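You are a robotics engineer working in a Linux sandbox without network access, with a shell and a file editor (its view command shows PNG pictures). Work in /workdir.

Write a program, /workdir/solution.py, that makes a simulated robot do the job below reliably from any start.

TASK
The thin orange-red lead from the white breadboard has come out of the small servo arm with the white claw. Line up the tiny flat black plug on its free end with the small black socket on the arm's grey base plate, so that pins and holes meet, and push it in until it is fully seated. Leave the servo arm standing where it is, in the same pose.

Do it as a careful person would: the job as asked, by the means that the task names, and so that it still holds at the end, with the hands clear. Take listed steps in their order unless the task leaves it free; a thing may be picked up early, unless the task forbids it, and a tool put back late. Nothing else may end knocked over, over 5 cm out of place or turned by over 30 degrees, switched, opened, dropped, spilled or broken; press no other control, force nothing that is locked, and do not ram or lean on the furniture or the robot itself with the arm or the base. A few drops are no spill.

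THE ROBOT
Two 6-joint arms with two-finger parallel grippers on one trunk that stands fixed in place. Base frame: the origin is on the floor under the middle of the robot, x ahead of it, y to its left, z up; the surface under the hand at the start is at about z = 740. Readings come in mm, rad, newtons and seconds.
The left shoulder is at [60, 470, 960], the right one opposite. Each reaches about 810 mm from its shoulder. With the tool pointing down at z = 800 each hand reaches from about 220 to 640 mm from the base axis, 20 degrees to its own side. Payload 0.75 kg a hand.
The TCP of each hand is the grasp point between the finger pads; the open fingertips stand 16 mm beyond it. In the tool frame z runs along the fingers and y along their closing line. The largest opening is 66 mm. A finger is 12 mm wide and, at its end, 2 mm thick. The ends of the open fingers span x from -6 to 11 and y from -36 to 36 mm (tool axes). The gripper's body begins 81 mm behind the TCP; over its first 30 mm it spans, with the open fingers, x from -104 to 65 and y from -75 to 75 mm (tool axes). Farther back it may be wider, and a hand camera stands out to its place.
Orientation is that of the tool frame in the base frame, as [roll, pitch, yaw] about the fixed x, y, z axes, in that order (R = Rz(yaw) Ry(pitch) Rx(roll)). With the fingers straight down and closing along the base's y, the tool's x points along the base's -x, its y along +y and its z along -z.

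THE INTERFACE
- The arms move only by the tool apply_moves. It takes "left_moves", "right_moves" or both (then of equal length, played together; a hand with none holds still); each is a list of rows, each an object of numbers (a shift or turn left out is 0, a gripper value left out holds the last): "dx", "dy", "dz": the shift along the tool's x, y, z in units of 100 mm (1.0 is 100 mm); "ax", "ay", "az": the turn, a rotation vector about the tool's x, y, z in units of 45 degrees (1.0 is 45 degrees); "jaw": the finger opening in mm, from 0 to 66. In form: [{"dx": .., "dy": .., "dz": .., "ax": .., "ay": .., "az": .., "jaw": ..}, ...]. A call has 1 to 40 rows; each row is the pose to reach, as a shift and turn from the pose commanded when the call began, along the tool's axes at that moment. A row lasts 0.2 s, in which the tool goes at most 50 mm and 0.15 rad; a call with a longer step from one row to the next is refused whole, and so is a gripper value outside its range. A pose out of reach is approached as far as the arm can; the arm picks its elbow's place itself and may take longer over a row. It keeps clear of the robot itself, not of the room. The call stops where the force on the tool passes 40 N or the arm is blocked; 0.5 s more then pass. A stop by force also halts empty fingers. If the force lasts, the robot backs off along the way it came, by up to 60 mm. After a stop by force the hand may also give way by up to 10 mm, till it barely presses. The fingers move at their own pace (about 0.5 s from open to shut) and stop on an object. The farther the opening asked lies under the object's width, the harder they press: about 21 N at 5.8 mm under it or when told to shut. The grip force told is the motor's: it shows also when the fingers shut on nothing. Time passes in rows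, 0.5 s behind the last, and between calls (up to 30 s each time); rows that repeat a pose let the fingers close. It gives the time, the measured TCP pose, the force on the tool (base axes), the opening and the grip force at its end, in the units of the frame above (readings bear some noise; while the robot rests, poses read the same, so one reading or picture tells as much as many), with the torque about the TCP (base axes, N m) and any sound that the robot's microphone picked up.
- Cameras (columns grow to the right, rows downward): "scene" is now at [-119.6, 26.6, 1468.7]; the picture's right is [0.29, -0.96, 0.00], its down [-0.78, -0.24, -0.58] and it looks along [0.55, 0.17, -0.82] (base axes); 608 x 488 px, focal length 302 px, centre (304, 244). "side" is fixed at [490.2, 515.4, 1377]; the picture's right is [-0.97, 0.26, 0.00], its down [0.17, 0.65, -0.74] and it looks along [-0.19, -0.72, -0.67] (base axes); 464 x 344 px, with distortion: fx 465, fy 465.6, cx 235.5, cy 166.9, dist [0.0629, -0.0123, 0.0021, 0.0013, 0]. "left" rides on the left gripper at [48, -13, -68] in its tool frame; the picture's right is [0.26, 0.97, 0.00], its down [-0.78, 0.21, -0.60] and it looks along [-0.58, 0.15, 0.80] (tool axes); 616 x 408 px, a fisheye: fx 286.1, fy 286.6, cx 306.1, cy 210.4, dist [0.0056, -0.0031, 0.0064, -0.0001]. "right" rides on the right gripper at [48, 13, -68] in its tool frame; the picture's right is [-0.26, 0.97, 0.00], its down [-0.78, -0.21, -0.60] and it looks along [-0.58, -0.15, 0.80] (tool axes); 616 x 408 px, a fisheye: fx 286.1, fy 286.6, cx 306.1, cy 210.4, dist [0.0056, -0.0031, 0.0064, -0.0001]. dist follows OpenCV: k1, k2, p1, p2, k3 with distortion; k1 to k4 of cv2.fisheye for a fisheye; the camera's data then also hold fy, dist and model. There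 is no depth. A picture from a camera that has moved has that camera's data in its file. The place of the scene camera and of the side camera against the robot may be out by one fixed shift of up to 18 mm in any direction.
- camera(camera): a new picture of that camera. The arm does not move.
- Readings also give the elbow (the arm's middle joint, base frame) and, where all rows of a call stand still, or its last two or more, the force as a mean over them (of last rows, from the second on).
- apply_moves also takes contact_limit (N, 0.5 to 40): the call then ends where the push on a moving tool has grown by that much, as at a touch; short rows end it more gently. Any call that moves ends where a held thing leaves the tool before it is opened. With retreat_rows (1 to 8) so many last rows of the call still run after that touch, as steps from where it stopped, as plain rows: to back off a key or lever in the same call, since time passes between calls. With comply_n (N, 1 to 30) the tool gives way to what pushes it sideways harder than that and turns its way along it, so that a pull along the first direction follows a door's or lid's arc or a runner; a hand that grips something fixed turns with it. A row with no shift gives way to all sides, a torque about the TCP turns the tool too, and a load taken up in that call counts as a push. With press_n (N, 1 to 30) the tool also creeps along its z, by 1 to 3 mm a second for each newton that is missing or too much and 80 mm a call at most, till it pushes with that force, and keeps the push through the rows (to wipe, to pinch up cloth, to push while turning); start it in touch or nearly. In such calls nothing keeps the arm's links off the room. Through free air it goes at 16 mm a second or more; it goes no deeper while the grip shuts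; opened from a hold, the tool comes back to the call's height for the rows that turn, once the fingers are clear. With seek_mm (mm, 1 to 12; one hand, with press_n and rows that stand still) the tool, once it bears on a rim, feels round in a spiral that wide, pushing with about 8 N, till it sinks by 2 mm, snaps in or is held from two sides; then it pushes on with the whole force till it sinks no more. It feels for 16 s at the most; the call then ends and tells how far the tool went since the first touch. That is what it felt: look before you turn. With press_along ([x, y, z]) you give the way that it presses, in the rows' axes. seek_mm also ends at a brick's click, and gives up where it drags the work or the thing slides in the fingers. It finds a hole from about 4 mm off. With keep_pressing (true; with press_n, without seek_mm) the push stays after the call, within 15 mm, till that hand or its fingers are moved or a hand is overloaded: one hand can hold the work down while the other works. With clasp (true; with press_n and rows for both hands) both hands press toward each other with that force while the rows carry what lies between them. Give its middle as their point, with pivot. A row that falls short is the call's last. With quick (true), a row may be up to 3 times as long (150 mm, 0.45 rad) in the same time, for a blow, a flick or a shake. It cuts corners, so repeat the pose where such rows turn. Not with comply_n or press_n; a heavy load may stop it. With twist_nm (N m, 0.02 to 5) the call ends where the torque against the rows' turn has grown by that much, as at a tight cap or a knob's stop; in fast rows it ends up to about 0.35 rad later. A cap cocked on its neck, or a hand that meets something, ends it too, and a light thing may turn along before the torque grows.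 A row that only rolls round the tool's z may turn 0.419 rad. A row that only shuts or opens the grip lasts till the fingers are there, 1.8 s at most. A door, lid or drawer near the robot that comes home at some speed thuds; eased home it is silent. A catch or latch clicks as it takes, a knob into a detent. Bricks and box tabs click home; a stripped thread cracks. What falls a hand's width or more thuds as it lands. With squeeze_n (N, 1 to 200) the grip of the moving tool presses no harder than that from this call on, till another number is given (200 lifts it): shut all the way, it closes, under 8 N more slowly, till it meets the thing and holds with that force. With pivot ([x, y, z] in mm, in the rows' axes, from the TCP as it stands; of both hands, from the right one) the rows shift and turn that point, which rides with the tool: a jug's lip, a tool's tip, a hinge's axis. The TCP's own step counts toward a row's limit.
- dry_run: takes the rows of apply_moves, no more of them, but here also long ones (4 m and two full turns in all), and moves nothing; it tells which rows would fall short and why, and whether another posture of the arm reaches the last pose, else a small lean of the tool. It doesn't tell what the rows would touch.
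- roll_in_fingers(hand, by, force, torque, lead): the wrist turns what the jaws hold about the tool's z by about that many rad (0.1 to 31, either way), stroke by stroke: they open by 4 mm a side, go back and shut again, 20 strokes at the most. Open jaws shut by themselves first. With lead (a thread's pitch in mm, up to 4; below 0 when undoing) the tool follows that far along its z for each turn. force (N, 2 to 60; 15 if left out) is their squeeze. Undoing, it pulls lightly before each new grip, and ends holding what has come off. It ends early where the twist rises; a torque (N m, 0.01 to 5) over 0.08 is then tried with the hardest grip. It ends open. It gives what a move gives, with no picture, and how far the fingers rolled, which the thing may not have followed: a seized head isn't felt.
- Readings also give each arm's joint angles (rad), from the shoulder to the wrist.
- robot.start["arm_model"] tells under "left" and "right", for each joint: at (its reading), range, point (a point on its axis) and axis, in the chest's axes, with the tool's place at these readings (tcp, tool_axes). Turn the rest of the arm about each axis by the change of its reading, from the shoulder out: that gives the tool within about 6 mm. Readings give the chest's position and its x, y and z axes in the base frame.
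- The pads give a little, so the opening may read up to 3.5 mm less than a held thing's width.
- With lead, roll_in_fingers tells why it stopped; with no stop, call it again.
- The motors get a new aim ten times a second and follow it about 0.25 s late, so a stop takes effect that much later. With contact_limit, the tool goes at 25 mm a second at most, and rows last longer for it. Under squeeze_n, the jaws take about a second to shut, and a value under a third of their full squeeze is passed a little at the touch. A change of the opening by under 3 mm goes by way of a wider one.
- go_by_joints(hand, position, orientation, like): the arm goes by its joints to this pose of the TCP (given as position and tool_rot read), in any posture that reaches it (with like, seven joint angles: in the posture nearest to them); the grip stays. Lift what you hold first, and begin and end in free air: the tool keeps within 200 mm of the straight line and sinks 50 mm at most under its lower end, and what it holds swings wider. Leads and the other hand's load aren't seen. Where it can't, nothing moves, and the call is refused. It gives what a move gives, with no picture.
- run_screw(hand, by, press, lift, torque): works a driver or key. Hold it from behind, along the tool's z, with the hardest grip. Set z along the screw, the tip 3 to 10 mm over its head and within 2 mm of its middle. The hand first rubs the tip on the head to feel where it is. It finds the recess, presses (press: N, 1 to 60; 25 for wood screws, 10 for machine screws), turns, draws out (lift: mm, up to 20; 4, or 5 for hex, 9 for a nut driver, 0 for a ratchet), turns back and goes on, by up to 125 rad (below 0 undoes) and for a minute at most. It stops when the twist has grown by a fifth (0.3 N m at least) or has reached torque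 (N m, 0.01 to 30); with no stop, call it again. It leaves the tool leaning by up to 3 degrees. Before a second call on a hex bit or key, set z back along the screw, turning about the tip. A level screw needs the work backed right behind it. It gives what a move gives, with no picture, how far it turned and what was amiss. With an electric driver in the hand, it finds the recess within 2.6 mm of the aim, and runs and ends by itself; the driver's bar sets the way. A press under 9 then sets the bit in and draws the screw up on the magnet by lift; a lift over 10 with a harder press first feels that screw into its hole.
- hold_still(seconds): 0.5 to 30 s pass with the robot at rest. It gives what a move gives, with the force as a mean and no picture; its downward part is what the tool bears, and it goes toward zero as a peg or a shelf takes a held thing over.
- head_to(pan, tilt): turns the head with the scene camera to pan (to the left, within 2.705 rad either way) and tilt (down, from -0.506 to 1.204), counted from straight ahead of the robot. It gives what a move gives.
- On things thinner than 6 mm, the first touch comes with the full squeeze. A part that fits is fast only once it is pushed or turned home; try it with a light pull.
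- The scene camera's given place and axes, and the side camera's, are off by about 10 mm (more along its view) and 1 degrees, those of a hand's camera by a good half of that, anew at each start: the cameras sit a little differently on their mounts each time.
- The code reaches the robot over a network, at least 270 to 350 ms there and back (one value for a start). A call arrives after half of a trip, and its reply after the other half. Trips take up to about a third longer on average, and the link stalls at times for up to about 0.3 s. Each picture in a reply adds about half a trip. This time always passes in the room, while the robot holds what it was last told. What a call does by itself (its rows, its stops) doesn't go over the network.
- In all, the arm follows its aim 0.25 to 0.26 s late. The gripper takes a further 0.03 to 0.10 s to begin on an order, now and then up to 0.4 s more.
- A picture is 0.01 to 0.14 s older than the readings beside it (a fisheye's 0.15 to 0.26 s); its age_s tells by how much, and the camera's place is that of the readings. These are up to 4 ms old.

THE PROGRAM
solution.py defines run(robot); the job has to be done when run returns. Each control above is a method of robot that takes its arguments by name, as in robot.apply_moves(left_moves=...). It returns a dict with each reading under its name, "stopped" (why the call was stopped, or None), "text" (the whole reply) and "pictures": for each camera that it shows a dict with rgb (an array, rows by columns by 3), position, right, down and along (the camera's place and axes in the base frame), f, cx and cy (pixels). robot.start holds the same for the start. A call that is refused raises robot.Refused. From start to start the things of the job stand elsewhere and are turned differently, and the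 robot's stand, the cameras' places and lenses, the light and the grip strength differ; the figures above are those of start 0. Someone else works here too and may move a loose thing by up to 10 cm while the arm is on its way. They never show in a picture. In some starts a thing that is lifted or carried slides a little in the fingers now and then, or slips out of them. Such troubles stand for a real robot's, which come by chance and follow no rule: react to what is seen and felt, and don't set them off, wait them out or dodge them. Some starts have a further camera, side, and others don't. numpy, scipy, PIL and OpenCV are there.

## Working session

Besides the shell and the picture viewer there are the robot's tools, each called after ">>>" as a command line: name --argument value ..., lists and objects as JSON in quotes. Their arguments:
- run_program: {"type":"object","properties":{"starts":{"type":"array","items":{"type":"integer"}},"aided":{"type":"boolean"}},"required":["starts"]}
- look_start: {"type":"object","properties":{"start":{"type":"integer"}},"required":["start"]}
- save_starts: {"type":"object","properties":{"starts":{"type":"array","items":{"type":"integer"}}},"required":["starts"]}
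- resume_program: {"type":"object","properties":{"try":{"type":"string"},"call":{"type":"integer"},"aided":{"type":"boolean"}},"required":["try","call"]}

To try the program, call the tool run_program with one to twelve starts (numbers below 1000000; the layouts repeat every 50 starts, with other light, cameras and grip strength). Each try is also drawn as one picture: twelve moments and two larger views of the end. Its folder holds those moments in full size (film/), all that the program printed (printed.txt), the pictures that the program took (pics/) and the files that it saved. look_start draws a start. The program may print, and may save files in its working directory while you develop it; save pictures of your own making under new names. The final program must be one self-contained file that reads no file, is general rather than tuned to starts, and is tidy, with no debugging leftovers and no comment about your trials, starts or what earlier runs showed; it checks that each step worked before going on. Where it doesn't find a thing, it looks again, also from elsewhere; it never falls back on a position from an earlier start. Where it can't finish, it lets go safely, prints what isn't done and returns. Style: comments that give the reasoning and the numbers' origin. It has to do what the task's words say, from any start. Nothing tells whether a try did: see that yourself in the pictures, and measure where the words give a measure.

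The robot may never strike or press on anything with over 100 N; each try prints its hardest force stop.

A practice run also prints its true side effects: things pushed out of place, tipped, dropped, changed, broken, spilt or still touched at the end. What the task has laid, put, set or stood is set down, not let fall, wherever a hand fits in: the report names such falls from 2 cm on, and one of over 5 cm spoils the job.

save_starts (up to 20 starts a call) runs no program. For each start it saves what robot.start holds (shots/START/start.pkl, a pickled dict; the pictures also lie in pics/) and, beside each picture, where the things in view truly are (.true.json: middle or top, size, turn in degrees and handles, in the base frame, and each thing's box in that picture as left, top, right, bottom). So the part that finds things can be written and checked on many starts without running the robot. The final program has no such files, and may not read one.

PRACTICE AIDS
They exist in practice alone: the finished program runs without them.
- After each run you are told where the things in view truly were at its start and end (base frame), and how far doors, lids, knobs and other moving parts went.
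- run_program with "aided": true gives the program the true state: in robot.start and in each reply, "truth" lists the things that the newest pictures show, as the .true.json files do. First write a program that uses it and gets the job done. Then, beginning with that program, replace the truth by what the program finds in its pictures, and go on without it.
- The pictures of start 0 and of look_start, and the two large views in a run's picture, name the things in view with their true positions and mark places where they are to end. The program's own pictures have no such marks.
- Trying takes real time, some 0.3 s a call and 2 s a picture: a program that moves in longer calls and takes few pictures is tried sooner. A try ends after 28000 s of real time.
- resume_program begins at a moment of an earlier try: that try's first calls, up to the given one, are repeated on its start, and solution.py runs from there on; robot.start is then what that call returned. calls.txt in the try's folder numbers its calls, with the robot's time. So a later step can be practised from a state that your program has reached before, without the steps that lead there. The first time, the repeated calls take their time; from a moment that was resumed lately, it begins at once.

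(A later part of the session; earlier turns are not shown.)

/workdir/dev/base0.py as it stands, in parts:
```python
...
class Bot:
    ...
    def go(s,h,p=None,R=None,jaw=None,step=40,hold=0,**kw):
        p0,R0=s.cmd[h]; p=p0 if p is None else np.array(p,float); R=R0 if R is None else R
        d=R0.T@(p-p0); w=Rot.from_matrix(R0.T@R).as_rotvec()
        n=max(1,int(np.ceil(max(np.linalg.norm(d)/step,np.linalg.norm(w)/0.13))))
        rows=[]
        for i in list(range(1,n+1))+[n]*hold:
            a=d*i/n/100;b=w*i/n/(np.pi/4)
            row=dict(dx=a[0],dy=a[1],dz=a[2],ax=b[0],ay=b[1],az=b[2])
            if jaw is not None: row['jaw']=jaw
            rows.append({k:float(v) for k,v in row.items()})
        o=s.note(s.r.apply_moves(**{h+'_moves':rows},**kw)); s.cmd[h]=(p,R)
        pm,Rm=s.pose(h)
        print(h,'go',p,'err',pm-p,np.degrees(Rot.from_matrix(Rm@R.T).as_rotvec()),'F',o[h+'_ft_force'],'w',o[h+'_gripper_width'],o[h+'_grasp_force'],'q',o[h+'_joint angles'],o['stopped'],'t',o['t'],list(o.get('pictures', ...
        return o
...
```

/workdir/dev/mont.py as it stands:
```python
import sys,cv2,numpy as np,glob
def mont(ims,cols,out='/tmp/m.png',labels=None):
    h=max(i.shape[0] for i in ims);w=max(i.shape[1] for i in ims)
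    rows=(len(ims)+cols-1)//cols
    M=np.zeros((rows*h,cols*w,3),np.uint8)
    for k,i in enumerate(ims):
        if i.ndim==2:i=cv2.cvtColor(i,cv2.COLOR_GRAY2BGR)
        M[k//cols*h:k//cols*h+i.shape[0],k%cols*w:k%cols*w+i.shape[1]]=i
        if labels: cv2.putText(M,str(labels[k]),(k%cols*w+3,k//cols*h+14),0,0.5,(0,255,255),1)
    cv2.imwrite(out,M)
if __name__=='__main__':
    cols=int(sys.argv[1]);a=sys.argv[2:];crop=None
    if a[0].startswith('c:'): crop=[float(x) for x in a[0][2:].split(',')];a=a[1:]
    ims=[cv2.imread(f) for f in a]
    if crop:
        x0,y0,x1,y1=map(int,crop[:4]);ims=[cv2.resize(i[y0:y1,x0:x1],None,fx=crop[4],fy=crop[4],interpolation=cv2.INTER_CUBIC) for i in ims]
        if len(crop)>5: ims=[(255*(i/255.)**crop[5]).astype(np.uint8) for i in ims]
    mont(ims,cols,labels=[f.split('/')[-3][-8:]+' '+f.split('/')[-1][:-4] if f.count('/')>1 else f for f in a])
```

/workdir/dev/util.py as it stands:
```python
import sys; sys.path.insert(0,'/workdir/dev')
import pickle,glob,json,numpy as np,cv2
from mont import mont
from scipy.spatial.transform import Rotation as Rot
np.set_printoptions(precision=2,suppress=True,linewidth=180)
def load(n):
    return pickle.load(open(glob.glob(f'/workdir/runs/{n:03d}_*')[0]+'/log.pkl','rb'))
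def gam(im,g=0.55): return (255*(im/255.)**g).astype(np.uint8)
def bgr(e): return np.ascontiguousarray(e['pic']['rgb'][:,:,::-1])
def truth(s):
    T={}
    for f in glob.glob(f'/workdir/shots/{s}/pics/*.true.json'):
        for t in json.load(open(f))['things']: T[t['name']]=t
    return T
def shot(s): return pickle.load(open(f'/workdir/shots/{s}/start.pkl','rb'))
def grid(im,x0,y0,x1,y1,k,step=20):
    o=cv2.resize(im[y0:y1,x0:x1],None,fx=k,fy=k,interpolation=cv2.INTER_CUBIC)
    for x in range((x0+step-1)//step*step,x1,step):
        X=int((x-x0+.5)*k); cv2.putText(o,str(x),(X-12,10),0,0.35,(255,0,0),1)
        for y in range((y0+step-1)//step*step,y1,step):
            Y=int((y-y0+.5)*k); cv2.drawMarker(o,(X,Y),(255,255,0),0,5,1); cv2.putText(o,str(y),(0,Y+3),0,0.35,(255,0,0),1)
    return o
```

View /tmp/m.png

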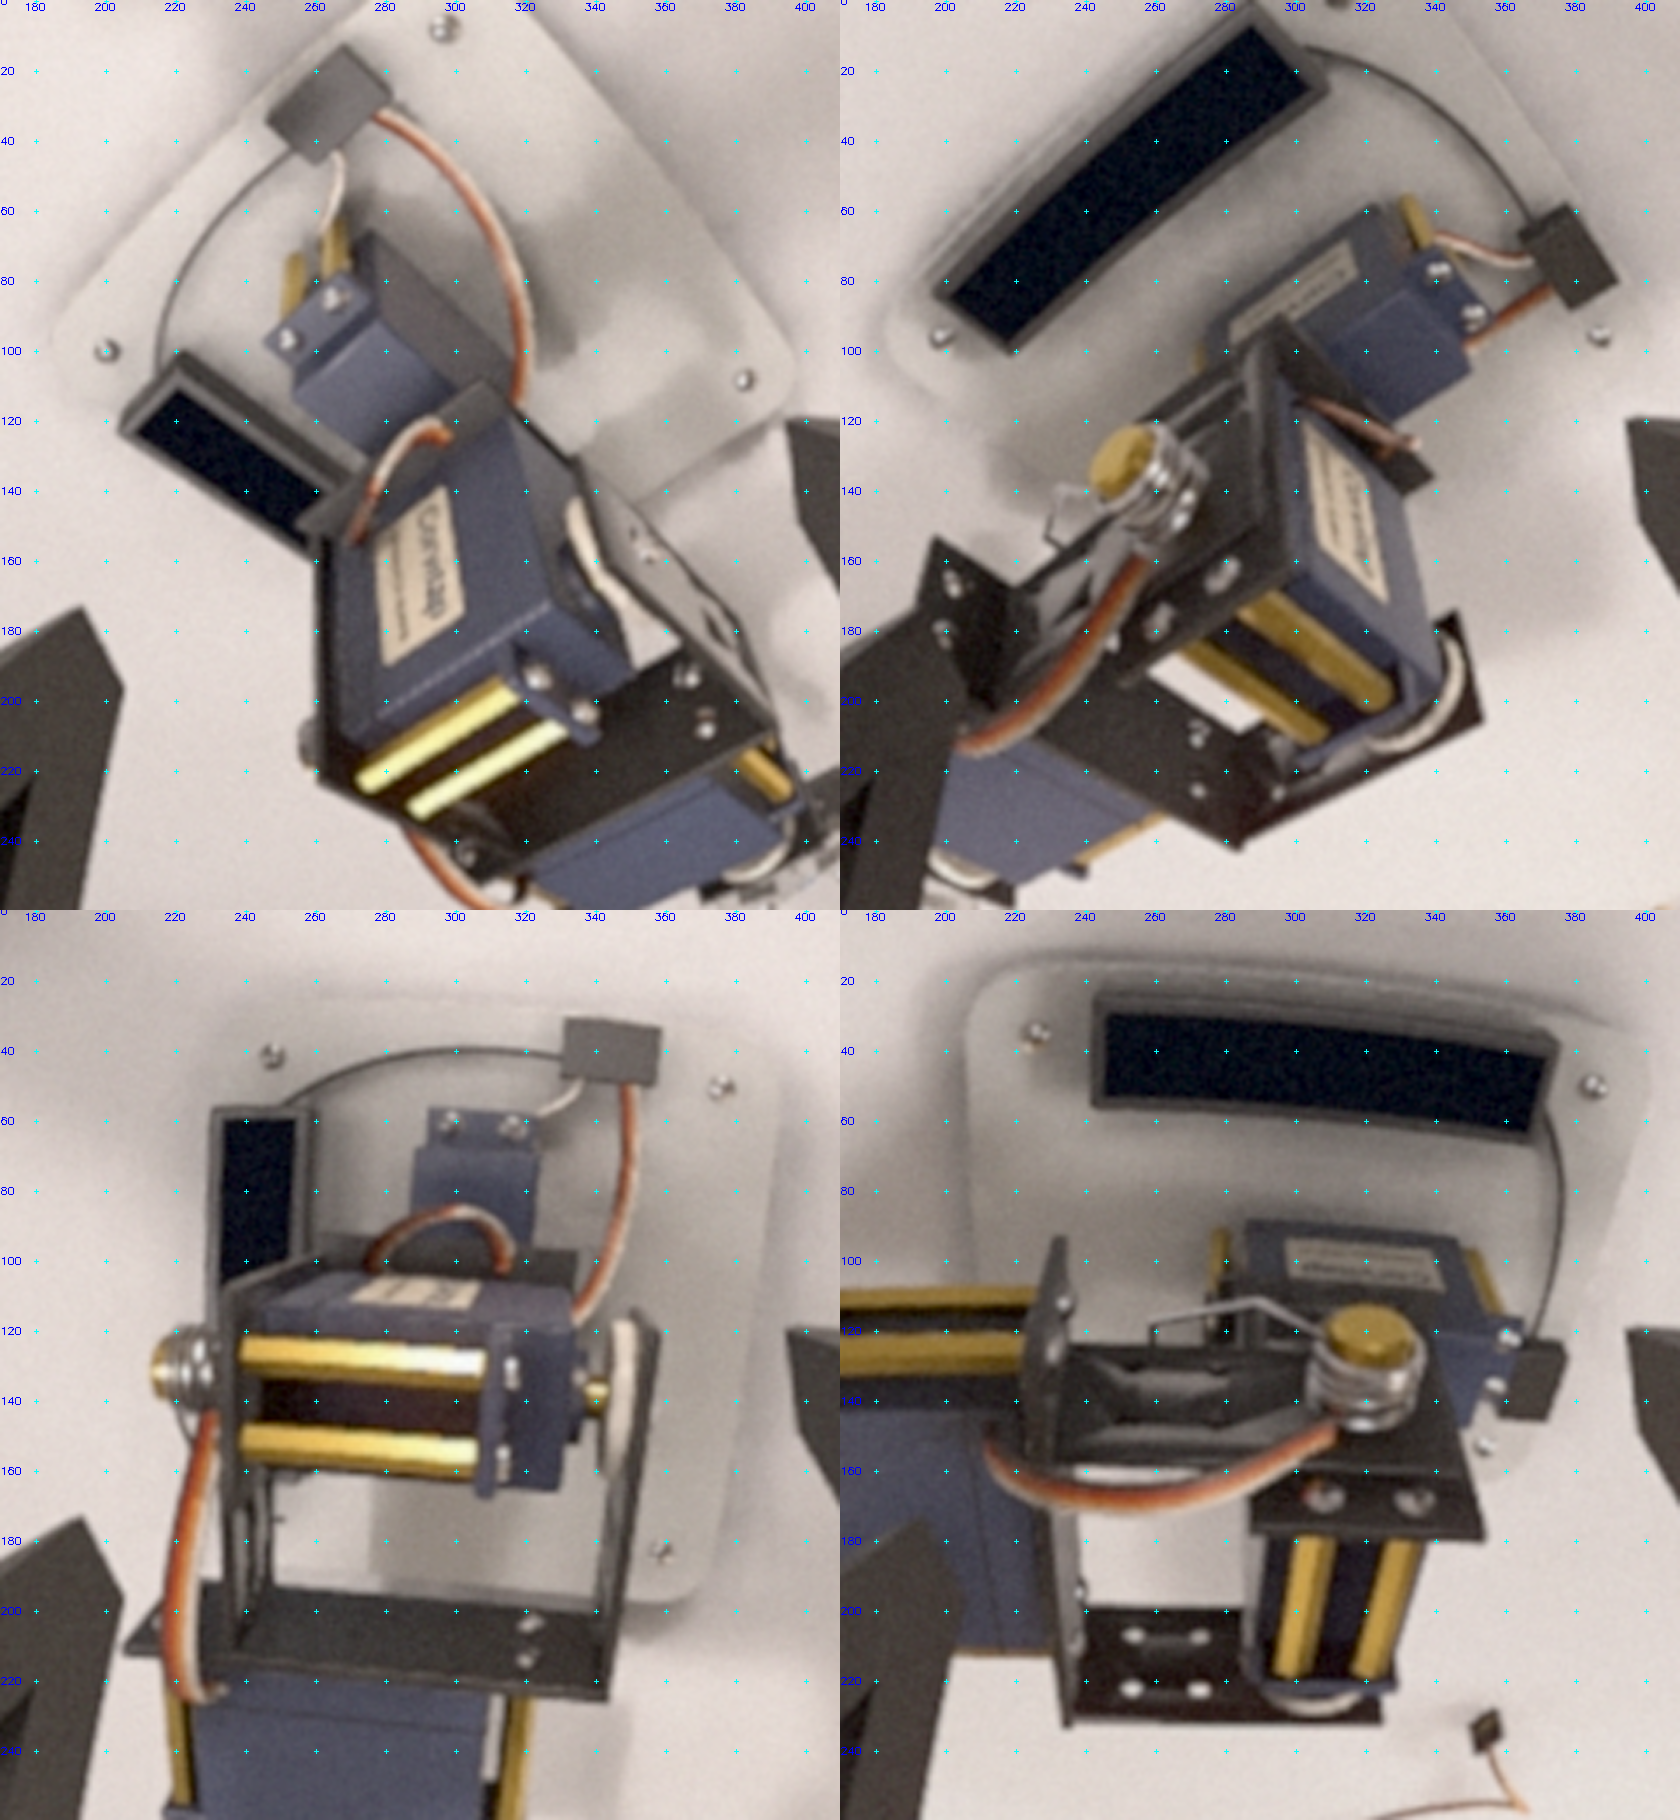

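```bash
cd /workdir && cat >> dev/util.py <<'E'
K=dict(f=286.1,fy=286.6,cx=306.1,cy=210.4,dist=[0.0056,-0.0031,0.0064,-0.0001])
def fproj(P,K=K):
    P=np.asarray(P,float); r=np.hypot(P[...,0],P[...,1])+1e-12; t=np.arctan2(r,P[...,2]); k=K['dist']; t2=t*t
    d=t*(1+t2*(k[0]+t2*(k[1]+t2*(k[2]+t2*k[3]))))/r
    return np.stack([K['f']*d*P[...,0]+K['cx'],K['fy']*d*P[...,1]+K['cy']],-1)
def fray(uv,K=K):
    uv=np.asarray(uv,float); x=(uv[...,0]-K['cx'])/K['f']; y=(uv[...,1]-K['cy'])/K['fy']; d=np.hypot(x,y)+1e-12; t=d.copy(); k=K['dist']
    for _ in range(6): t2=t*t; t=d/(1+t2*(k[0]+t2*(k[1]+t2*(k[2]+t2*k[3]))))
    return np.stack([x/d*np.sin(t),y/d*np.sin(t),np.cos(t)],-1)
def campose(p):
    R=np.stack([p['right'],p['down'],p['along']],1); return np.array(p['position'],float),Rot.from_matrix(R).as_matrix()
def Rz(a): return Rot.from_euler('z',a).as_matrix()
def Ex(w): return Rot.from_rotvec(w).as_matrix()
def Lg(R): return Rot.from_matrix(R).as_rotvec()
E
cat > dev/ba.py <<'E'
from util import *
from scipy.optimize import least_squares
O=[e for e in load(4) if e['tag']=='orbit']
obs={
1:((0,0,180),dict(A=(136,153),B=(695,160),C=(183,538),sRP=(84,243),sFP=(151,238),sRM=(96,329),sFM=(159,326),sbRP=(90,229),tP=(225,427),tM=(229,474),vbRP=(256,322),vRP=(252,428),lRM=(235,588),lRP=(227,527),bFP=(788,570),uRM=(387,853),pRP=(341,420),bRb=(393,458),bRt=(414,574))),
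5:((840,0,180),dict(A=(1500,130),C=(1000,102),D=(1025,526),B=(1403,526),sRP=(1447,80),sFP=(1439,141),sFM=(1331,131),sRM=(1336,72),sbRP=(1442,70),tM=(1230,243),tP=(1298,246),vRM=(1198,292),vRP=(1327,296),lRM=(942,176),lRP=(1059,175),lFM=(976,513),lFP=(1068,512),pRP=(1369,404),a1=(1189,465),a2=(1283,465),a3=(1309,593),a4=(1198,593),bRb=(1443,524),bRt=(1481,632),bFP=(1408,828),bFM=(1017,838),gRM=(958,193),gRP=(1042,192),gFM=(989,506),gFP=(1056,506),wRM=(1131,631),wRP=(1402,630),knob=(1010,630))),
3:((0,0,170),dict(A=(443,28),B=(745,380),C=(107,351),sRM=(266,121),sFM=(316,164),tP=(334,297),tM=(288,340),vRM=(295,393),vRP=(385,318),vbRP=(371,231),lRM=(118,428),pRP=(485,376),a1=(372,535),a2=(443,488),a3=(465,613),a4=(386,665),bFP=(781,730),uRM=(322,783),gRM=(136,427),gRP=(181,388),wRP=(553,603))),
7:((840,0,170),dict(D=(940,336),A=(1601,336),sRP=(1619,280),sFP=(1572,309),tM=(1438,270),tP=(1473,317),lFM=(932,290),lFP=(1010,355),lRP=(1329,86),pRP=(1433,477),a1=(1305,428),a3=(1390,603),a4=(1322,550),bRb=(1455,609),bRt=(1484,720),bFP=(1238,850),gRM=(1251,25),gRP=(1304,84),gFM=(950,292),gFP=(1008,340))),
4:((0,910,170),dict(C=(272,1056),A=(721,1086),B=(662,1552),sRM=(565,1018),sRP=(661,1027),sFP=(657,1087),sFM=(561,1079),tM=(450,1122),tP=(514,1126),vRM=(415,1150),vRP=(538,1157),lRM=(212,1108),lRP=(311,1110),pRP=(577,1252),bFP=(607,1700),bFM=(123,1653),gRM=(223,1119),gRP=(296,1120),wRP=(572,1322),knob=(152,1368))),
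9:((840,910,170),dict(D=(1035,1035),C=(1593,1086),A=(1485,1445),lFM=(1093,1003),lFP=(1091,1108),lRP=(1540,1146),lRM=(1558,1048),sRM=(1567,1355),sRP=(1548,1420),sFP=(1497,1417),tM=(1511,1338),tP=(1497,1387),uRM=(1485,1540),bRt=(1382,1723),bFP=(1066,1724),gFM=(1106,1015),gFP=(1105,1095),gRM=(1544,1060),gRP=(1529,1131),knob=(1370,1328))),
}
names=sorted({n for v in obs.values() for n in v[1]}); views=list(obs)
Rr=Rz(np.radians(-22)); c=np.array([406,-114,740.])
C0={v:(Rr.T@(campose(O[v]['pic'])[0]-c),Rr.T@campose(O[v]['pic'])[1]) for v in views}
D=[(views.index(v),names.index(n),(p[0]-o[0])/3.5-.5+o[2],(p[1]-o[1])/3.5-.5) for v,(o,d) in obs.items() for n,p in d.items()]
def f(x):
    cam=x[:36].reshape(6,6);P=x[36:].reshape(-1,3);r=[]
    Rs=[Ex(cam[i,3:])@C0[v][1] for i,v in enumerate(views)]
    for i,j,u,v in D: r+=list(fproj(Rs[i].T@(P[j]-C0[views[i]][0]-cam[i,:3]))-[u,v])
    g=lambda n:P[names.index(n)]
    r+=list((cam[:,:3]-cam[:,:3].mean(0)).ravel()/8)
    r+=list(10*(g('A')+g('B')+g('C')+g('D')-[0,0,40]))+[10*(g('A')[1]-g('B')[1]+g('C')[1]-g('D')[1]),10*(g('A')[2]-g('D')[2]),10*(g('B')[2]-g('C')[2])]
    return np.array(r)
x=np.r_[np.zeros(36),np.tile([0,0,30.],len(names))]
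s=least_squares(f,x,loss='soft_l1',x_scale='jac'); print(np.std(s.fun[:2*len(D)]))
cam=s.x[:36].reshape(6,6);print(np.c_[cam[:,:3],np.degrees(cam[:,3:])])
for n,p in zip(names,s.x[36:].reshape(-1,3)): print(n,p)
def onz(v,px,z):
    i=views.index(v);o=obs[v][0];R=Ex(cam[i,3:])@C0[v][1];p=C0[v][0]+cam[i,:3]
    d=R@fray([(px[0]-o[0])/3.5-.5+o[2],(px[1]-o[1])/3.5-.5]);return p+d*(z-p[2])/d[2]
print('plate +y',onz(1,(400,82),9),'front',onz(1,(735,250),9),'rear',onz(5,(1200,42),9),'+y',onz(3,(600,130),9),'front',onz(3,(700,462),9),'front',onz(9,(966,1100),9))
E
cd dev && python3 ba.py
```

```text
0.4338078253510188
[[ -1.46   3.    14.63   1.37  -3.75  -2.38]
 [ -5.63   6.19  13.68   2.25  -0.38  -1.66]
 [ -2.9    2.99  14.04   3.    -2.13  -1.69]
 [ -9.83   4.16  12.01   0.97  -0.38  -1.9 ]
 [  0.44   5.99   7.88   0.25  -1.17  -2.97]
 [-10.4   -1.49  12.86  -0.75  -0.85  -2.4 ]]
A [-52.02  46.36   9.99]
B [51.81 46.5  10.01]
C [-51.79 -46.36  10.  ]
D [ 52.   -46.49  10.  ]
a1 [-11.87 -11.81  69.25]
a2 [-11.72   2.83  68.97]
a3 [-11.97   3.23  97.31]
a4 [-11.85 -11.76  97.39]
bFM [ 37.66 -41.22 105.35]
bFP [ 37.37  26.2  105.87]
bRb [-11.57  26.24  81.59]
bRt [-11.76  26.42 104.61]
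gFM [ 38.24 -52.95  18.15]
gFP [ 38.1  -37.77  18.91]
gRM [-37.66 -52.83  19.25]
gRP [-37.46 -38.25  19.63]
knob [ -0.28 -39.07  93.4 ]
lFM [ 40.33 -55.71  18.35]
lFP [ 40.6  -35.07  18.47]
lRM [-40.26 -55.75  18.23]
lRP [-40.41 -35.49  19.58]
pRP [-17.14  17.73  59.02]
sFM [-49.69  13.19  16.12]
sFP [-49.89  32.45  16.62]
sRM [-61.8   13.14  15.99]
sRP [-62.14  32.2   16.32]
sbRP [-62.19  32.66  10.2 ]
tM [-37.22  -5.63  41.66]
tP [-37.23   5.5   42.  ]
uRM [-14.33 -23.62 112.44]
vRM [-31.33 -10.48  47.85]
vRP [-31.75  10.22  48.98]
vbRP [-31.35   9.63  11.28]
wRM [1006.67  -18.8  -842.24]
wRP [-11.07  15.95 103.95]
plate +y [-4.9  58.32  9.  ] front [65.69 27.24  9.  ] rear [-63.32 -10.99   9.  ] +y [-17.33  54.77   9.  ] front [66.42 25.36  9.  ] front [ 65.52 -33.3    9.  ]
```

```bash
cd /workdir/dev && cat > fing.py <<'E'
from util import *
from scipy.optimize import least_squares
from scipy.ndimage import map_coordinates, gaussian_filter1d
def nominal(h):
    s=1 if h=='right' else -1
    al=np.array([-0.5769,-s*0.1526,0.8024]);r=np.array([-s*0.2557,0.9668,0]);d=np.cross(al,r)
    return np.array([47.6,s*12.6,-67.7]),Rot.from_matrix(np.stack([r,d,al],1)).as_matrix()
def edges(gray,uv,n,reach):
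    t=np.arange(-reach-2,reach+2.01,0.5); tg=n[:,::-1]*[1,-1]
    pr=0
    for k in(-1,0,1):
        P=uv[:,None]+t[None,:,None]*n[:,None]+k*tg[:,None]; pr=pr+map_coordinates(gray,[P[...,1],P[...,0]],order=1,mode='nearest')/3
    g=gaussian_filter1d(pr,1.6,axis=1,order=1,mode='nearest')*2
    i=np.argmax(g[:,4:-4],1)+4;a=np.arange(len(uv));l,c,r=g[a,i-1],g[a,i],g[a,i+1]
    return t[i]+0.5*np.clip(0.5*(l-r)/(l-2*c+r-1e-9),-1,1),c
def pts(m,w):
    T1=[m[0],0,m[1]];T2=[m[2],0,m[3]];B2=[m[4],m[9],-50];T3=[m[5],m[6],14];B3=[m[7],m[8],-20]
    P=[];Tn=[];I=[]
    for s in(-1,1):
        for k,(a,b,n,lo,hi) in enumerate(((T1,T2,8,.2,.8),(T2,B2,16,.05,1),(B3,T3,12,0,1))):
            a=np.array(a);b=np.array(b);u=np.linspace(lo,hi,n)[:,None]
            P.append((a+u*(b-a)+[0,(w*m[11]+m[10])/2,0])*[1,s,1]);Tn.append(np.tile((b-a)/np.linalg.norm(b-a)*[1,s,1]*s,(n,1)));I+=[k+3*(s>0)]*n
    return np.vstack(P),np.vstack(Tn),np.array(I)
if __name__=='__main__':
    p,R=nominal('left')
    def tri(a,b,w=66):
        f=lambda x:np.r_[fproj(R.T@([x[0],-w/2-x[1],x[2]]-p))-a,fproj(R.T@([x[0],w/2+x[1],x[2]]-p))-b]
        s=least_squares(f,[0,0,0]);return s.x,s.fun
    def ony(a,y):
        d=R@fray(a);return p+d*(y-p[1])/d[1]
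    def st(a,b,w1,w2,s=1):
        f=lambda x:np.r_[fproj(R.T@([x[0],s*(w1/2+x[1]),x[2]]-p))-a,fproj(R.T@([x[0],s*(w2/2+x[1]),x[2]]-p))-b]
        o=least_squares(f,[0,0,0]);return o.x,o.fun
    print(st([401,179],[345.3,163.6],66,20),st([390.5,199.5],[336.3,185.5],66,20),st([411.5,222.5],[350.7,208.7],66,20),st([416,389],[349,382],66,20),st([535,272],[480,265],66,20))
    print(st([226.5,135],[290.5,150],66,20,-1),st([65,172],[164,194],66,20,-1),st([30,162],[133,188],66,20,-1),st([586,308],[543,305],66,20))
E
python3 fing.py
```

```text
(array([ 5.62,  3.11, 23.84]), array([ 0.05, -0.17, -0.04,  0.16])) (array([-3.95,  2.72, 23.42]), array([ 0.1 , -0.39, -0.09,  0.37])) (array([-0.95,  5.07,  5.83]), array([ 0.01, -0.03, -0.01,  0.03])) (array([-28.75,  10.21, -40.82]), array([-0.27, -4.32, -0.1 ,  3.91])) (array([ 16.75,  25.31, -30.99]), array([-0.15,  1.  ,  0.14, -0.83]))
(array([ 6.2 , -2.79, 23.41]), array([-0.12,  0.58,  0.13, -0.58])) (array([ 17.46,  19.93, -29.83]), array([ 0.07, -0.31, -0.06,  0.28])) (array([ 22.95,  21.92, -36.67]), array([-0.25,  1.04,  0.2 , -0.88])) (array([ 21.53,  32.12, -46.32]), array([-0.03, -1.72, -0.02,  1.37]))
```

```bash
cd /workdir/dev && cat > fing2.py <<'E'
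from fing import *
m=np.array([5,16,-5,16,-24,5.4,1.8,12.8,15.5,0,0,1.])
sets=[]
for s in range(20):
    d=shot(s)
    for h in('left','right'):
        v=[(d['pictures'][h]['rgb'].mean(2),66.)]
        if s==1: v+=[(e['pic']['rgb'].mean(2),e['state'][h+'_gripper_width']) for e in load(4) if e['tag']=='finger' and e['cam']==h][:4]
        sets.append(dict(s=s,h=h,v=v,x=np.zeros(7)))
def prj(S,x,m,w):
    p,R=nominal(S['h']);P,T,I=pts(m,w);R=Ex(x[3:6])@R
    uv=fproj((P-p-x[:3])@R);t=fproj((P+.1*T-p-x[:3])@R)-uv;t/=np.linalg.norm(t,axis=1)[:,None]
    n=np.stack([-t[:,1],t[:,0]],1);return uv+n*x[6],n,I
for S in sets:
    g=cv2.GaussianBlur((S['v'][0][0]>90).astype(np.float32),(0,0),2);best=-1e9
    for dx in range(-9,10,3):
      for dy in range(-9,10,2):
        for dz in range(-12,13,4):
            x=np.array([dx,dy,dz,0,0,0,0.]);uv,n,I=prj(S,x,m,66)
            sc=(map_coordinates(g,(uv+5*n).T[::-1],order=1)-map_coordinates(g,(uv-5*n).T[::-1],order=1)).mean()
            if sc>best:best=sc;S['x']=x
    S['sc']=best
for it,reach in enumerate((14,10,6,4,3,3,3)):
    N=len(sets)*7+12;H=np.zeros((N,N));b=np.zeros(N);allr=[];allI=[]
    for k,S in enumerate(sets):
        idx=np.r_[k*7:k*7+7,N-12:N];rr=[]
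        for g,w in S['v']:
            uv,n,I=prj(S,S['x'],m,w);off,c=edges(g,uv,n,reach)
            J=[]
            for j in range(19):
                e=np.zeros(19);e[j]=1e-4;J.append(((prj(S,S['x']+e[:7],m+e[7:],w)[0]-uv)*n).sum(1)/1e-4)
            J=np.array(J).T;sg=max(.3,reach/8);W=(c>15)*(uv[:,1]<400)*(uv[:,0]>15)*(uv[:,0]<600)/(1+(off/sg)**2)/.3**2
            H[np.ix_(idx,idx)]+=J.T@(J*W[:,None]);b[idx]+=J.T@(W*off);rr+=list(off);allI+=list(I)
        S['r']=np.median(np.abs(rr));allr+=rr
        pw=1/np.array([3,3,3,.008,.008,.008,.3])**2;H[idx[:7],idx[:7]]+=pw;b[idx[:7]]-=pw*S['x']
    H[N-12:,N-12:]+=np.eye(12)*.01
    for j,v,sg in((9,0,.01),(1,16,.01)): H[N-12+j,N-12+j]+=1/sg**2;b[N-12+j]+=(v-m[j])/sg**2
    d=np.linalg.solve(H,b);m+=d[-12:]
    for k,S in enumerate(sets):S['x']+=d[k*7:k*7+7]
    allr=np.array(allr);allI=np.array(allI)
    print(m,m[11],np.median(np.abs(allr)),np.array([np.median(allr[allI==i]) for i in range(6)]))
print(np.sqrt(np.diag(np.linalg.inv(H)))[-12:],np.sqrt(np.diag(np.linalg.inv(H)))[:7])
for S in sets[:12]:print(S['s'],S['h'],round(S['sc'],2),S['x'][:3],np.degrees(S['x'][3:6]),S['x'][6].round(2),S['r'].round(2))
for h in(0,1):
  X=np.array([S['x'] for S in sets[h::2]]);X[:,3:6]*=57.3;print(X.mean(0),X.std(0),abs(X).max(0))
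E
python3 fing2.py
```

```text
[  4.05  16.    -0.24  16.11 -12.12   9.9    2.08  17.89  13.13   0.05   0.89   0.97] 0.9722124116972509 2.737228239434528 [ 1.38 -2.48 -0.35  3.01 -2.94  0.51]
[  0.08  16.    -0.12  15.92 -11.5   10.04   2.28  18.49  11.85   0.06   0.77   0.97] 0.9687541088320392 0.4575386940186428 [0.01 0.01 0.06 0.23 0.16 0.15]
[31.75 16.    5.24  5.67 -4.33 11.99 -1.02 20.61  8.01  0.04  0.96  0.85] 0.8527736902356098 0.2185260537937972 [-0.28 -0.02 -0.01 -0.19 -0.01  0.04]
[43.6  16.    7.41 -1.64 -0.95 13.1  -2.8  21.73  6.28  0.02  1.47  0.79] 0.7931443521465071 0.3476477600729935 [-1.26 -0.   -0.06 -1.19 -0.03 -0.  ]
[45.56 16.    7.93 -3.15 -0.21 13.37 -3.48 22.13  5.26  0.02  2.03  0.78] 0.7764294217763555 0.2841559861762865 [-0.08  0.01 -0.05 -0.18  0.   -0.02]
[48.1  16.    8.34 -3.94  0.35 13.6  -3.91 22.35  4.9   0.02  2.13  0.77] 0.7666804997906105 0.23816671083285126 [-0.06 -0.01 -0.01 -0.01  0.01  0.03]
[48.88 16.    8.76 -5.26  0.99 13.76 -4.15 22.56  4.56  0.02  2.24  0.76] 0.755346620931808 0.2438540570257856 [-0.31 -0.   -0.02 -0.17  0.01 -0.01]
[6.02 0.01 1.44 2.32 1.81 0.67 0.65 0.66 0.63 0.01 0.13 0.03] [0.49 0.34 0.6  0.   0.   0.   0.21]
0 left 0.72 [ 1.49  3.3  -2.91] [1.98 0.21 0.44] 0.2 0.15
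0 right 0.54 [-1.09 -5.44  5.54] [-1.15 -0.42 -0.09] -0.07 0.29
1 left 0.71 [ 2.27  3.17 -6.44] [2.04 0.36 0.01] -0.0 0.56
1 right 0.49 [-3.74 -1.18 -2.5 ] [-2.24  0.44  1.04] 0.36 1.35
2 left 0.49 [ -1.14   0.19 -13.53] [ 1.39 -0.47 -1.86] 0.15 0.88
2 right 0.67 [ 0.04 -2.41 -2.61] [-2.69  0.17 -0.27] 0.2 0.13
3 left 0.67 [ 5.02  5.02 -2.76] [1.6  1.04 0.05] 0.26 0.15
3 right 0.51 [-1.47 -3.71  7.45] [-2.62 -0.41 -0.31] -0.08 0.22
4 left 0.64 [0.56 4.88 4.74] [1.56 0.66 0.21] -0.01 0.14
4 right 0.71 [-0.68 -4.04  3.18] [-2.37 -0.5  -0.55] 0.08 0.13
5 left 0.69 [-2.62  1.86  2.64] [ 3.03 -0.25  0.7 ] 0.08 0.12
5 right 0.73 [ 8.91 -5.88 -5.51] [-1.9   1.92 -0.3 ] 0.37 0.18
[ 0.36  4.63 -0.04  1.65  0.15  0.25  0.07] [2.92 2.09 5.09 0.67 0.73 0.59 0.12] [ 6.36  9.29 13.53  3.03  1.84  1.86  0.26]
[-0.37 -4.27  0.01 -2.05 -0.15 -0.36  0.05] [2.84 2.34 4.23 0.58 0.64 0.46 0.14] [8.91 7.74 7.45 2.94 1.92 1.21 0.37]
```

```bash
cd /workdir/dev && python3 - <<'E'
from fing import *
p,R=nominal('left');p=p+[-0.9,-2.9,-7.5]
def plane(a,b,s,w=66):
    n=np.cross(R@fray(a),R@fray(b));n/=np.linalg.norm(n);d=n@(p-[0,s*w/2,0]);return n*[1,s,1],d
def line(pl,zs):
    A=np.array([n for n,d in pl]);d=np.array([d for n,d in pl])
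    return [np.r_[np.linalg.lstsq(A[:,:2],d-A[:,2]*z)[0],z] for z in zs]
print(line([plane([222,134.3],[170,144.3],-1),plane([403,179.5],[449,209.5],1),plane([348,164],[389,192.5],1,20)],(14,-20)))
print(line([plane([223.3,160],[186.5,239],-1),plane([390.5,199.5],[402.7,269],1),plane([336.3,185.5],[342,259],1,20)],(16,-50)))
E
```

```text
[array([ 3.49,  7.97, 14.  ]), array([ 10.16,  22.53, -20.  ])]
[array([-5.92,  0.44, 16.  ]), array([-30.17,   7.28, -50.  ])]
```

```bash
cd /workdir/dev && python3 - <<'E'
from fing import *
p,R=nominal('left');p=p+[-0.9,-2.9,-7.5]
F=[e for e in load(4) if e['tag']=='finger' and e['cam']=='left']
def plane(a,b,s,w=66):
    n=np.cross(R@fray(a),R@fray(b));n/=np.linalg.norm(n);d=n@(p-[0,s*w/2,0]);return n*[1,s,1],d
def line(pl,zs):
    A=np.array([n for n,d in pl]);d=np.array([d for n,d in pl])
    return [np.r_[np.linalg.lstsq(A[:,:2],d-A[:,2]*z)[0],z] for z in zs]
def top(g,x):
    c=g[110:,x];i=np.argmax(c<110);return [x,110+i-(110-c[i])/(c[i-1]-c[i])]
for s,tips in((-1,(226,248,269,290,307)),(1,(401,383,365,346,331))):
    pl=[]
    for e,t in zip(F,tips):
        g=e['pic']['rgb'].mean(2);pl.append(plane(top(g,t+s*8),top(g,t+s*100),s,e['state']['left_gripper_width']))
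    print(pl);print(line(pl,(14,-20)))
E
```

```text
[(array([0.88, 0.35, 0.32]), np.float64(10.509810369169116)), (array([0.85, 0.4 , 0.34]), np.float64(10.662403573110547)), (array([0.82, 0.45, 0.35]), np.float64(10.744118363279766)), (array([0.77, 0.52, 0.37]), np.float64(10.823469008178083)), (array([0.72, 0.58, 0.39]), np.float64(10.824888880568892))]
[array([ 6.17,  1.65, 14.  ]), array([ 12.74,  16.36, -20.  ])]
[(array([-0.4 ,  0.7 , -0.59]), np.float64(-8.07178143092694)), (array([-0.92, -0.27, -0.3 ]), np.float64(-9.415382352577637)), (array([-0.9, -0.3, -0.3]), np.float64(-9.53719009485798)), (array([-0.89, -0.32, -0.31]), np.float64(-9.86740854260707)), (array([-0.88, -0.35, -0.32]), np.float64(-10.028043512301936))]
[array([ 4.91,  3.13, 14.  ]), array([ 22.93, -15.11, -20.  ])]
```

```bash
cd /workdir/dev && sed -i 's/^m=np.array(.*/m=np.array([5,16,-5.5,16,-29,5.8,1.65,12.4,16.3,7,0,1.])/; s/((9,0,.01),(1,16,.01))/((1,16,.01),(11,1,.02))/' fing2.py && python3 fing2.py
```

```text
[  7.03  16.    -0.35  16.06 -24.29   9.8    3.14  16.71  17.7    6.66  -0.24   1.  ] 1.0038268693090449 1.7744063981710458 [-0.57  0.34  0.31 -0.08 -0.71  0.88]
[  4.43  16.    -0.21  16.06 -24.29   9.92   3.14  16.78  17.85   6.72  -0.21   1.  ] 1.0042366810175192 0.11178376220024 [ 0.    0.01  0.03 -0.01  0.    0.04]
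[  0.04  16.    -0.15  15.96 -24.21   9.97   3.1   16.83  17.78   6.72  -0.21   1.  ] 1.0036652886433406 0.07254653361241443 [-0.02  0.    0.   -0.01  0.   -0.  ]
[ 31.19  16.     2.41  10.33 -19.68  10.95   0.68  17.82  15.34   6.2   -0.25   0.95] 0.9476349050766169 0.08596619604408809 [-0.24  0.01 -0.   -0.23 -0.   -0.  ]
[ 43.47  16.     3.3    6.93 -17.53  11.49  -0.49  18.38  14.13   5.83  -0.02   0.92] 0.922172722939011 0.09639439339332198 [-0.75  0.01 -0.01 -0.73 -0.    0.01]
[ 50.11  16.     3.71   5.96 -16.77  11.7   -0.94  18.57  13.74   5.73   0.03   0.91] 0.9127636191912063 0.09341090734081658 [-0.21  0.   -0.01 -0.26 -0.   -0.01]
[ 53.37  16.     3.9    5.29 -16.39  11.8   -1.12  18.67  13.55   5.69   0.02   0.91] 0.9083025404381843 0.09287559248046098 [-0.24  0.   -0.   -0.38 -0.    0.  ]
[6.43 0.01 0.8  1.22 1.16 0.57 0.56 0.57 0.55 0.13 0.09 0.01] [0.49 0.26 0.61 0.   0.   0.   0.2 ]
0 left 0.9 [ 2.43 -2.19 -4.06] [-0.36 -0.12 -0.31] 0.09 0.09
0 right 0.72 [-1.11 -1.89  5.44] [ 0.54 -0.12  0.26] -0.14 0.13
1 left 0.94 [ 3.86 -2.57 -7.53] [-0.42 -0.39 -0.72] -0.09 0.12
1 right 0.5 [-6.   -0.21  1.87] [-0.72  0.53  0.5 ] -0.09 0.11
2 left 0.55 [-6.65  4.25  0.01] [ 0.06  0.06 -0.48] 0.14 0.1
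2 right 0.82 [ 0.21  3.51 -3.91] [-0.19  0.16  0.56] 0.08 0.07
3 left 0.85 [ 7.6   0.41 -3.84] [-0.28  0.08 -0.64] -0.06 0.08
3 right 0.65 [-1.94  1.    7.9 ] [-0.36  0.05  0.38] -0.08 0.09
4 left 0.85 [1.02 0.55 4.86] [-0.43  0.65 -0.48] -0.05 0.06
4 right 0.87 [-0.76  0.72  2.88] [-0.22 -0.29  0.14] 0.05 0.08
5 left 0.81 [-3.67 -4.03  2.31] [ 0.34  0.33 -0.15] 0.06 0.09
5 right 0.9 [13.45 -1.53 -6.61] [-0.22  0.17  0.39] -0.07 0.08
[ 0.53  0.57  0.46 -0.23  0.01 -0.28  0.01] [4.7  2.94 5.15 0.32 0.38 0.31 0.07] [10.21  7.39  9.35  0.71  0.79  0.79  0.14]
[-0.55 -0.09 -0.38 -0.12 -0.01  0.27 -0.02] [4.44 2.96 4.6  0.35 0.32 0.27 0.08] [13.45  4.9  10.06  0.87  0.71  0.92  0.15]
```

```bash
cd /workdir/dev && sed -i 's/^m=np.array(.*/m=np.array([9,16,-0.3,16,-24.3,9.9,3.1,16.8,17.8,6.7,0,1.])/; s/((1,16,.01),(11,1,.02))/((0,9,.001),(1,16,.001),(11,1,.02))/' fing2.py && python3 fing2.py; python3 - <<'E'
from util import *
d=shot(0)
mont([gam(cv2.resize(d['pictures']['side']['rgb'][0:160,150:400,::-1],None,fx=4,fy=4,interpolation=cv2.INTER_CUBIC),.5),gam(cv2.resize(cv2.imread('../runs/002_start1/pics/'+sorted(f for f in __import__('os').listdir('../runs/002_start1/pics') if 'side.png' in f)[-1])[60:344,120:420],None,fx=3,fy=3,interpolation=cv2.INTER_CUBIC),.5)],2)
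E
```

```text
[  9.    16.    -0.31  16.12 -24.39   9.82   3.27  16.78  17.67   6.71  -0.13   1.01] 1.0068441404653719 1.716792977893729 [-0.49  0.13 -0.22  0.87  0.14  0.69]
[  9.    16.    -0.24  16.08 -24.34   9.91   3.17  16.74  17.9    6.71  -0.18   1.01] 1.0065882384447289 0.0976844663617728 [ 0.02  0.01 -0.   -0.   -0.    0.  ]
[  9.    16.    -0.24  16.05 -24.33   9.9    3.2   16.75  17.88   6.71  -0.18   1.01] 1.0068313922300434 0.073366279050674 [-0.01  0.   -0.01 -0.01  0.01 -0.01]
[  9.    16.    -0.25  16.04 -24.33   9.89   3.22  16.75  17.85   6.7   -0.18   1.01] 1.0070841911196327 0.06558327976083181 [ 0.    0.01 -0.   -0.01  0.01 -0.01]
[  9.    16.    -0.26  16.03 -24.34   9.89   3.23  16.75  17.84   6.71  -0.19   1.01] 1.0072282765283789 0.062438057216951615 [ 0.    0.01 -0.   -0.01  0.01 -0.01]
[  9.    16.    -0.26  16.03 -24.34   9.89   3.24  16.75  17.84   6.71  -0.19   1.01] 1.007345139837265 0.059687727973149696 [ 0.01  0.01 -0.   -0.    0.01 -0.  ]
[  9.    16.    -0.26  16.03 -24.34   9.88   3.24  16.75  17.83   6.71  -0.19   1.01] 1.0073777131384958 0.05916794251487434 [ 0.01  0.01 -0.   -0.    0.01 -0.  ]
[0.   0.   0.55 0.06 0.55 0.53 0.1  0.52 0.11 0.05 0.06 0.01] [0.48 0.16 0.51 0.   0.   0.   0.12]
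0 left 0.98 [ 2.74 -3.77 -3.8 ] [-0.34 -0.09 -0.28] 0.06 0.05
0 right 0.63 [-1.18 -0.76  6.88] [ 0.53 -0.12  0.23] -0.15 0.05
1 left 0.89 [ 4.25 -4.08 -7.25] [-0.36 -0.35 -0.67] 0.06 0.08
1 right 0.75 [-6.62  1.13  3.06] [-0.72  0.52  0.49] -0.01 0.09
2 left 0.74 [-7.38  3.4   1.07] [ 0.08  0.08 -0.45] 0.3 0.05
2 right 0.86 [ 0.29  5.17 -3.49] [-0.22  0.17  0.51] 0.08 0.06
3 left 0.87 [ 8.45 -0.93 -3.49] [-0.3   0.13 -0.63] -0.05 0.05
3 right 0.65 [-2.06  2.38  9.44] [-0.45  0.06  0.33] -0.16 0.05
4 left 0.71 [ 1.16 -0.72  6.03] [-0.38  0.72 -0.45] -0.09 0.06
4 right 0.73 [-0.8   2.17  4.06] [-0.22 -0.29  0.14] 0.07 0.04
5 left 0.8 [-3.99 -5.77  3.35] [ 0.4   0.31 -0.12] 0.05 0.05
5 right 0.46 [15.   -0.32 -6.97] [-0.23  0.24  0.37] -0.23 0.05
[ 0.63 -0.69  1.34 -0.2   0.04 -0.26  0.04] [5.22 3.26 5.79 0.33 0.4  0.31 0.13] [11.32  7.36 11.53  0.71  0.84  0.76  0.31]
[-0.62  0.99  0.68 -0.16 -0.01  0.19 -0.06] [5.03 3.11 5.25 0.36 0.28 0.23 0.12] [15.    5.85 10.16  0.81  0.6   0.69  0.24]
```

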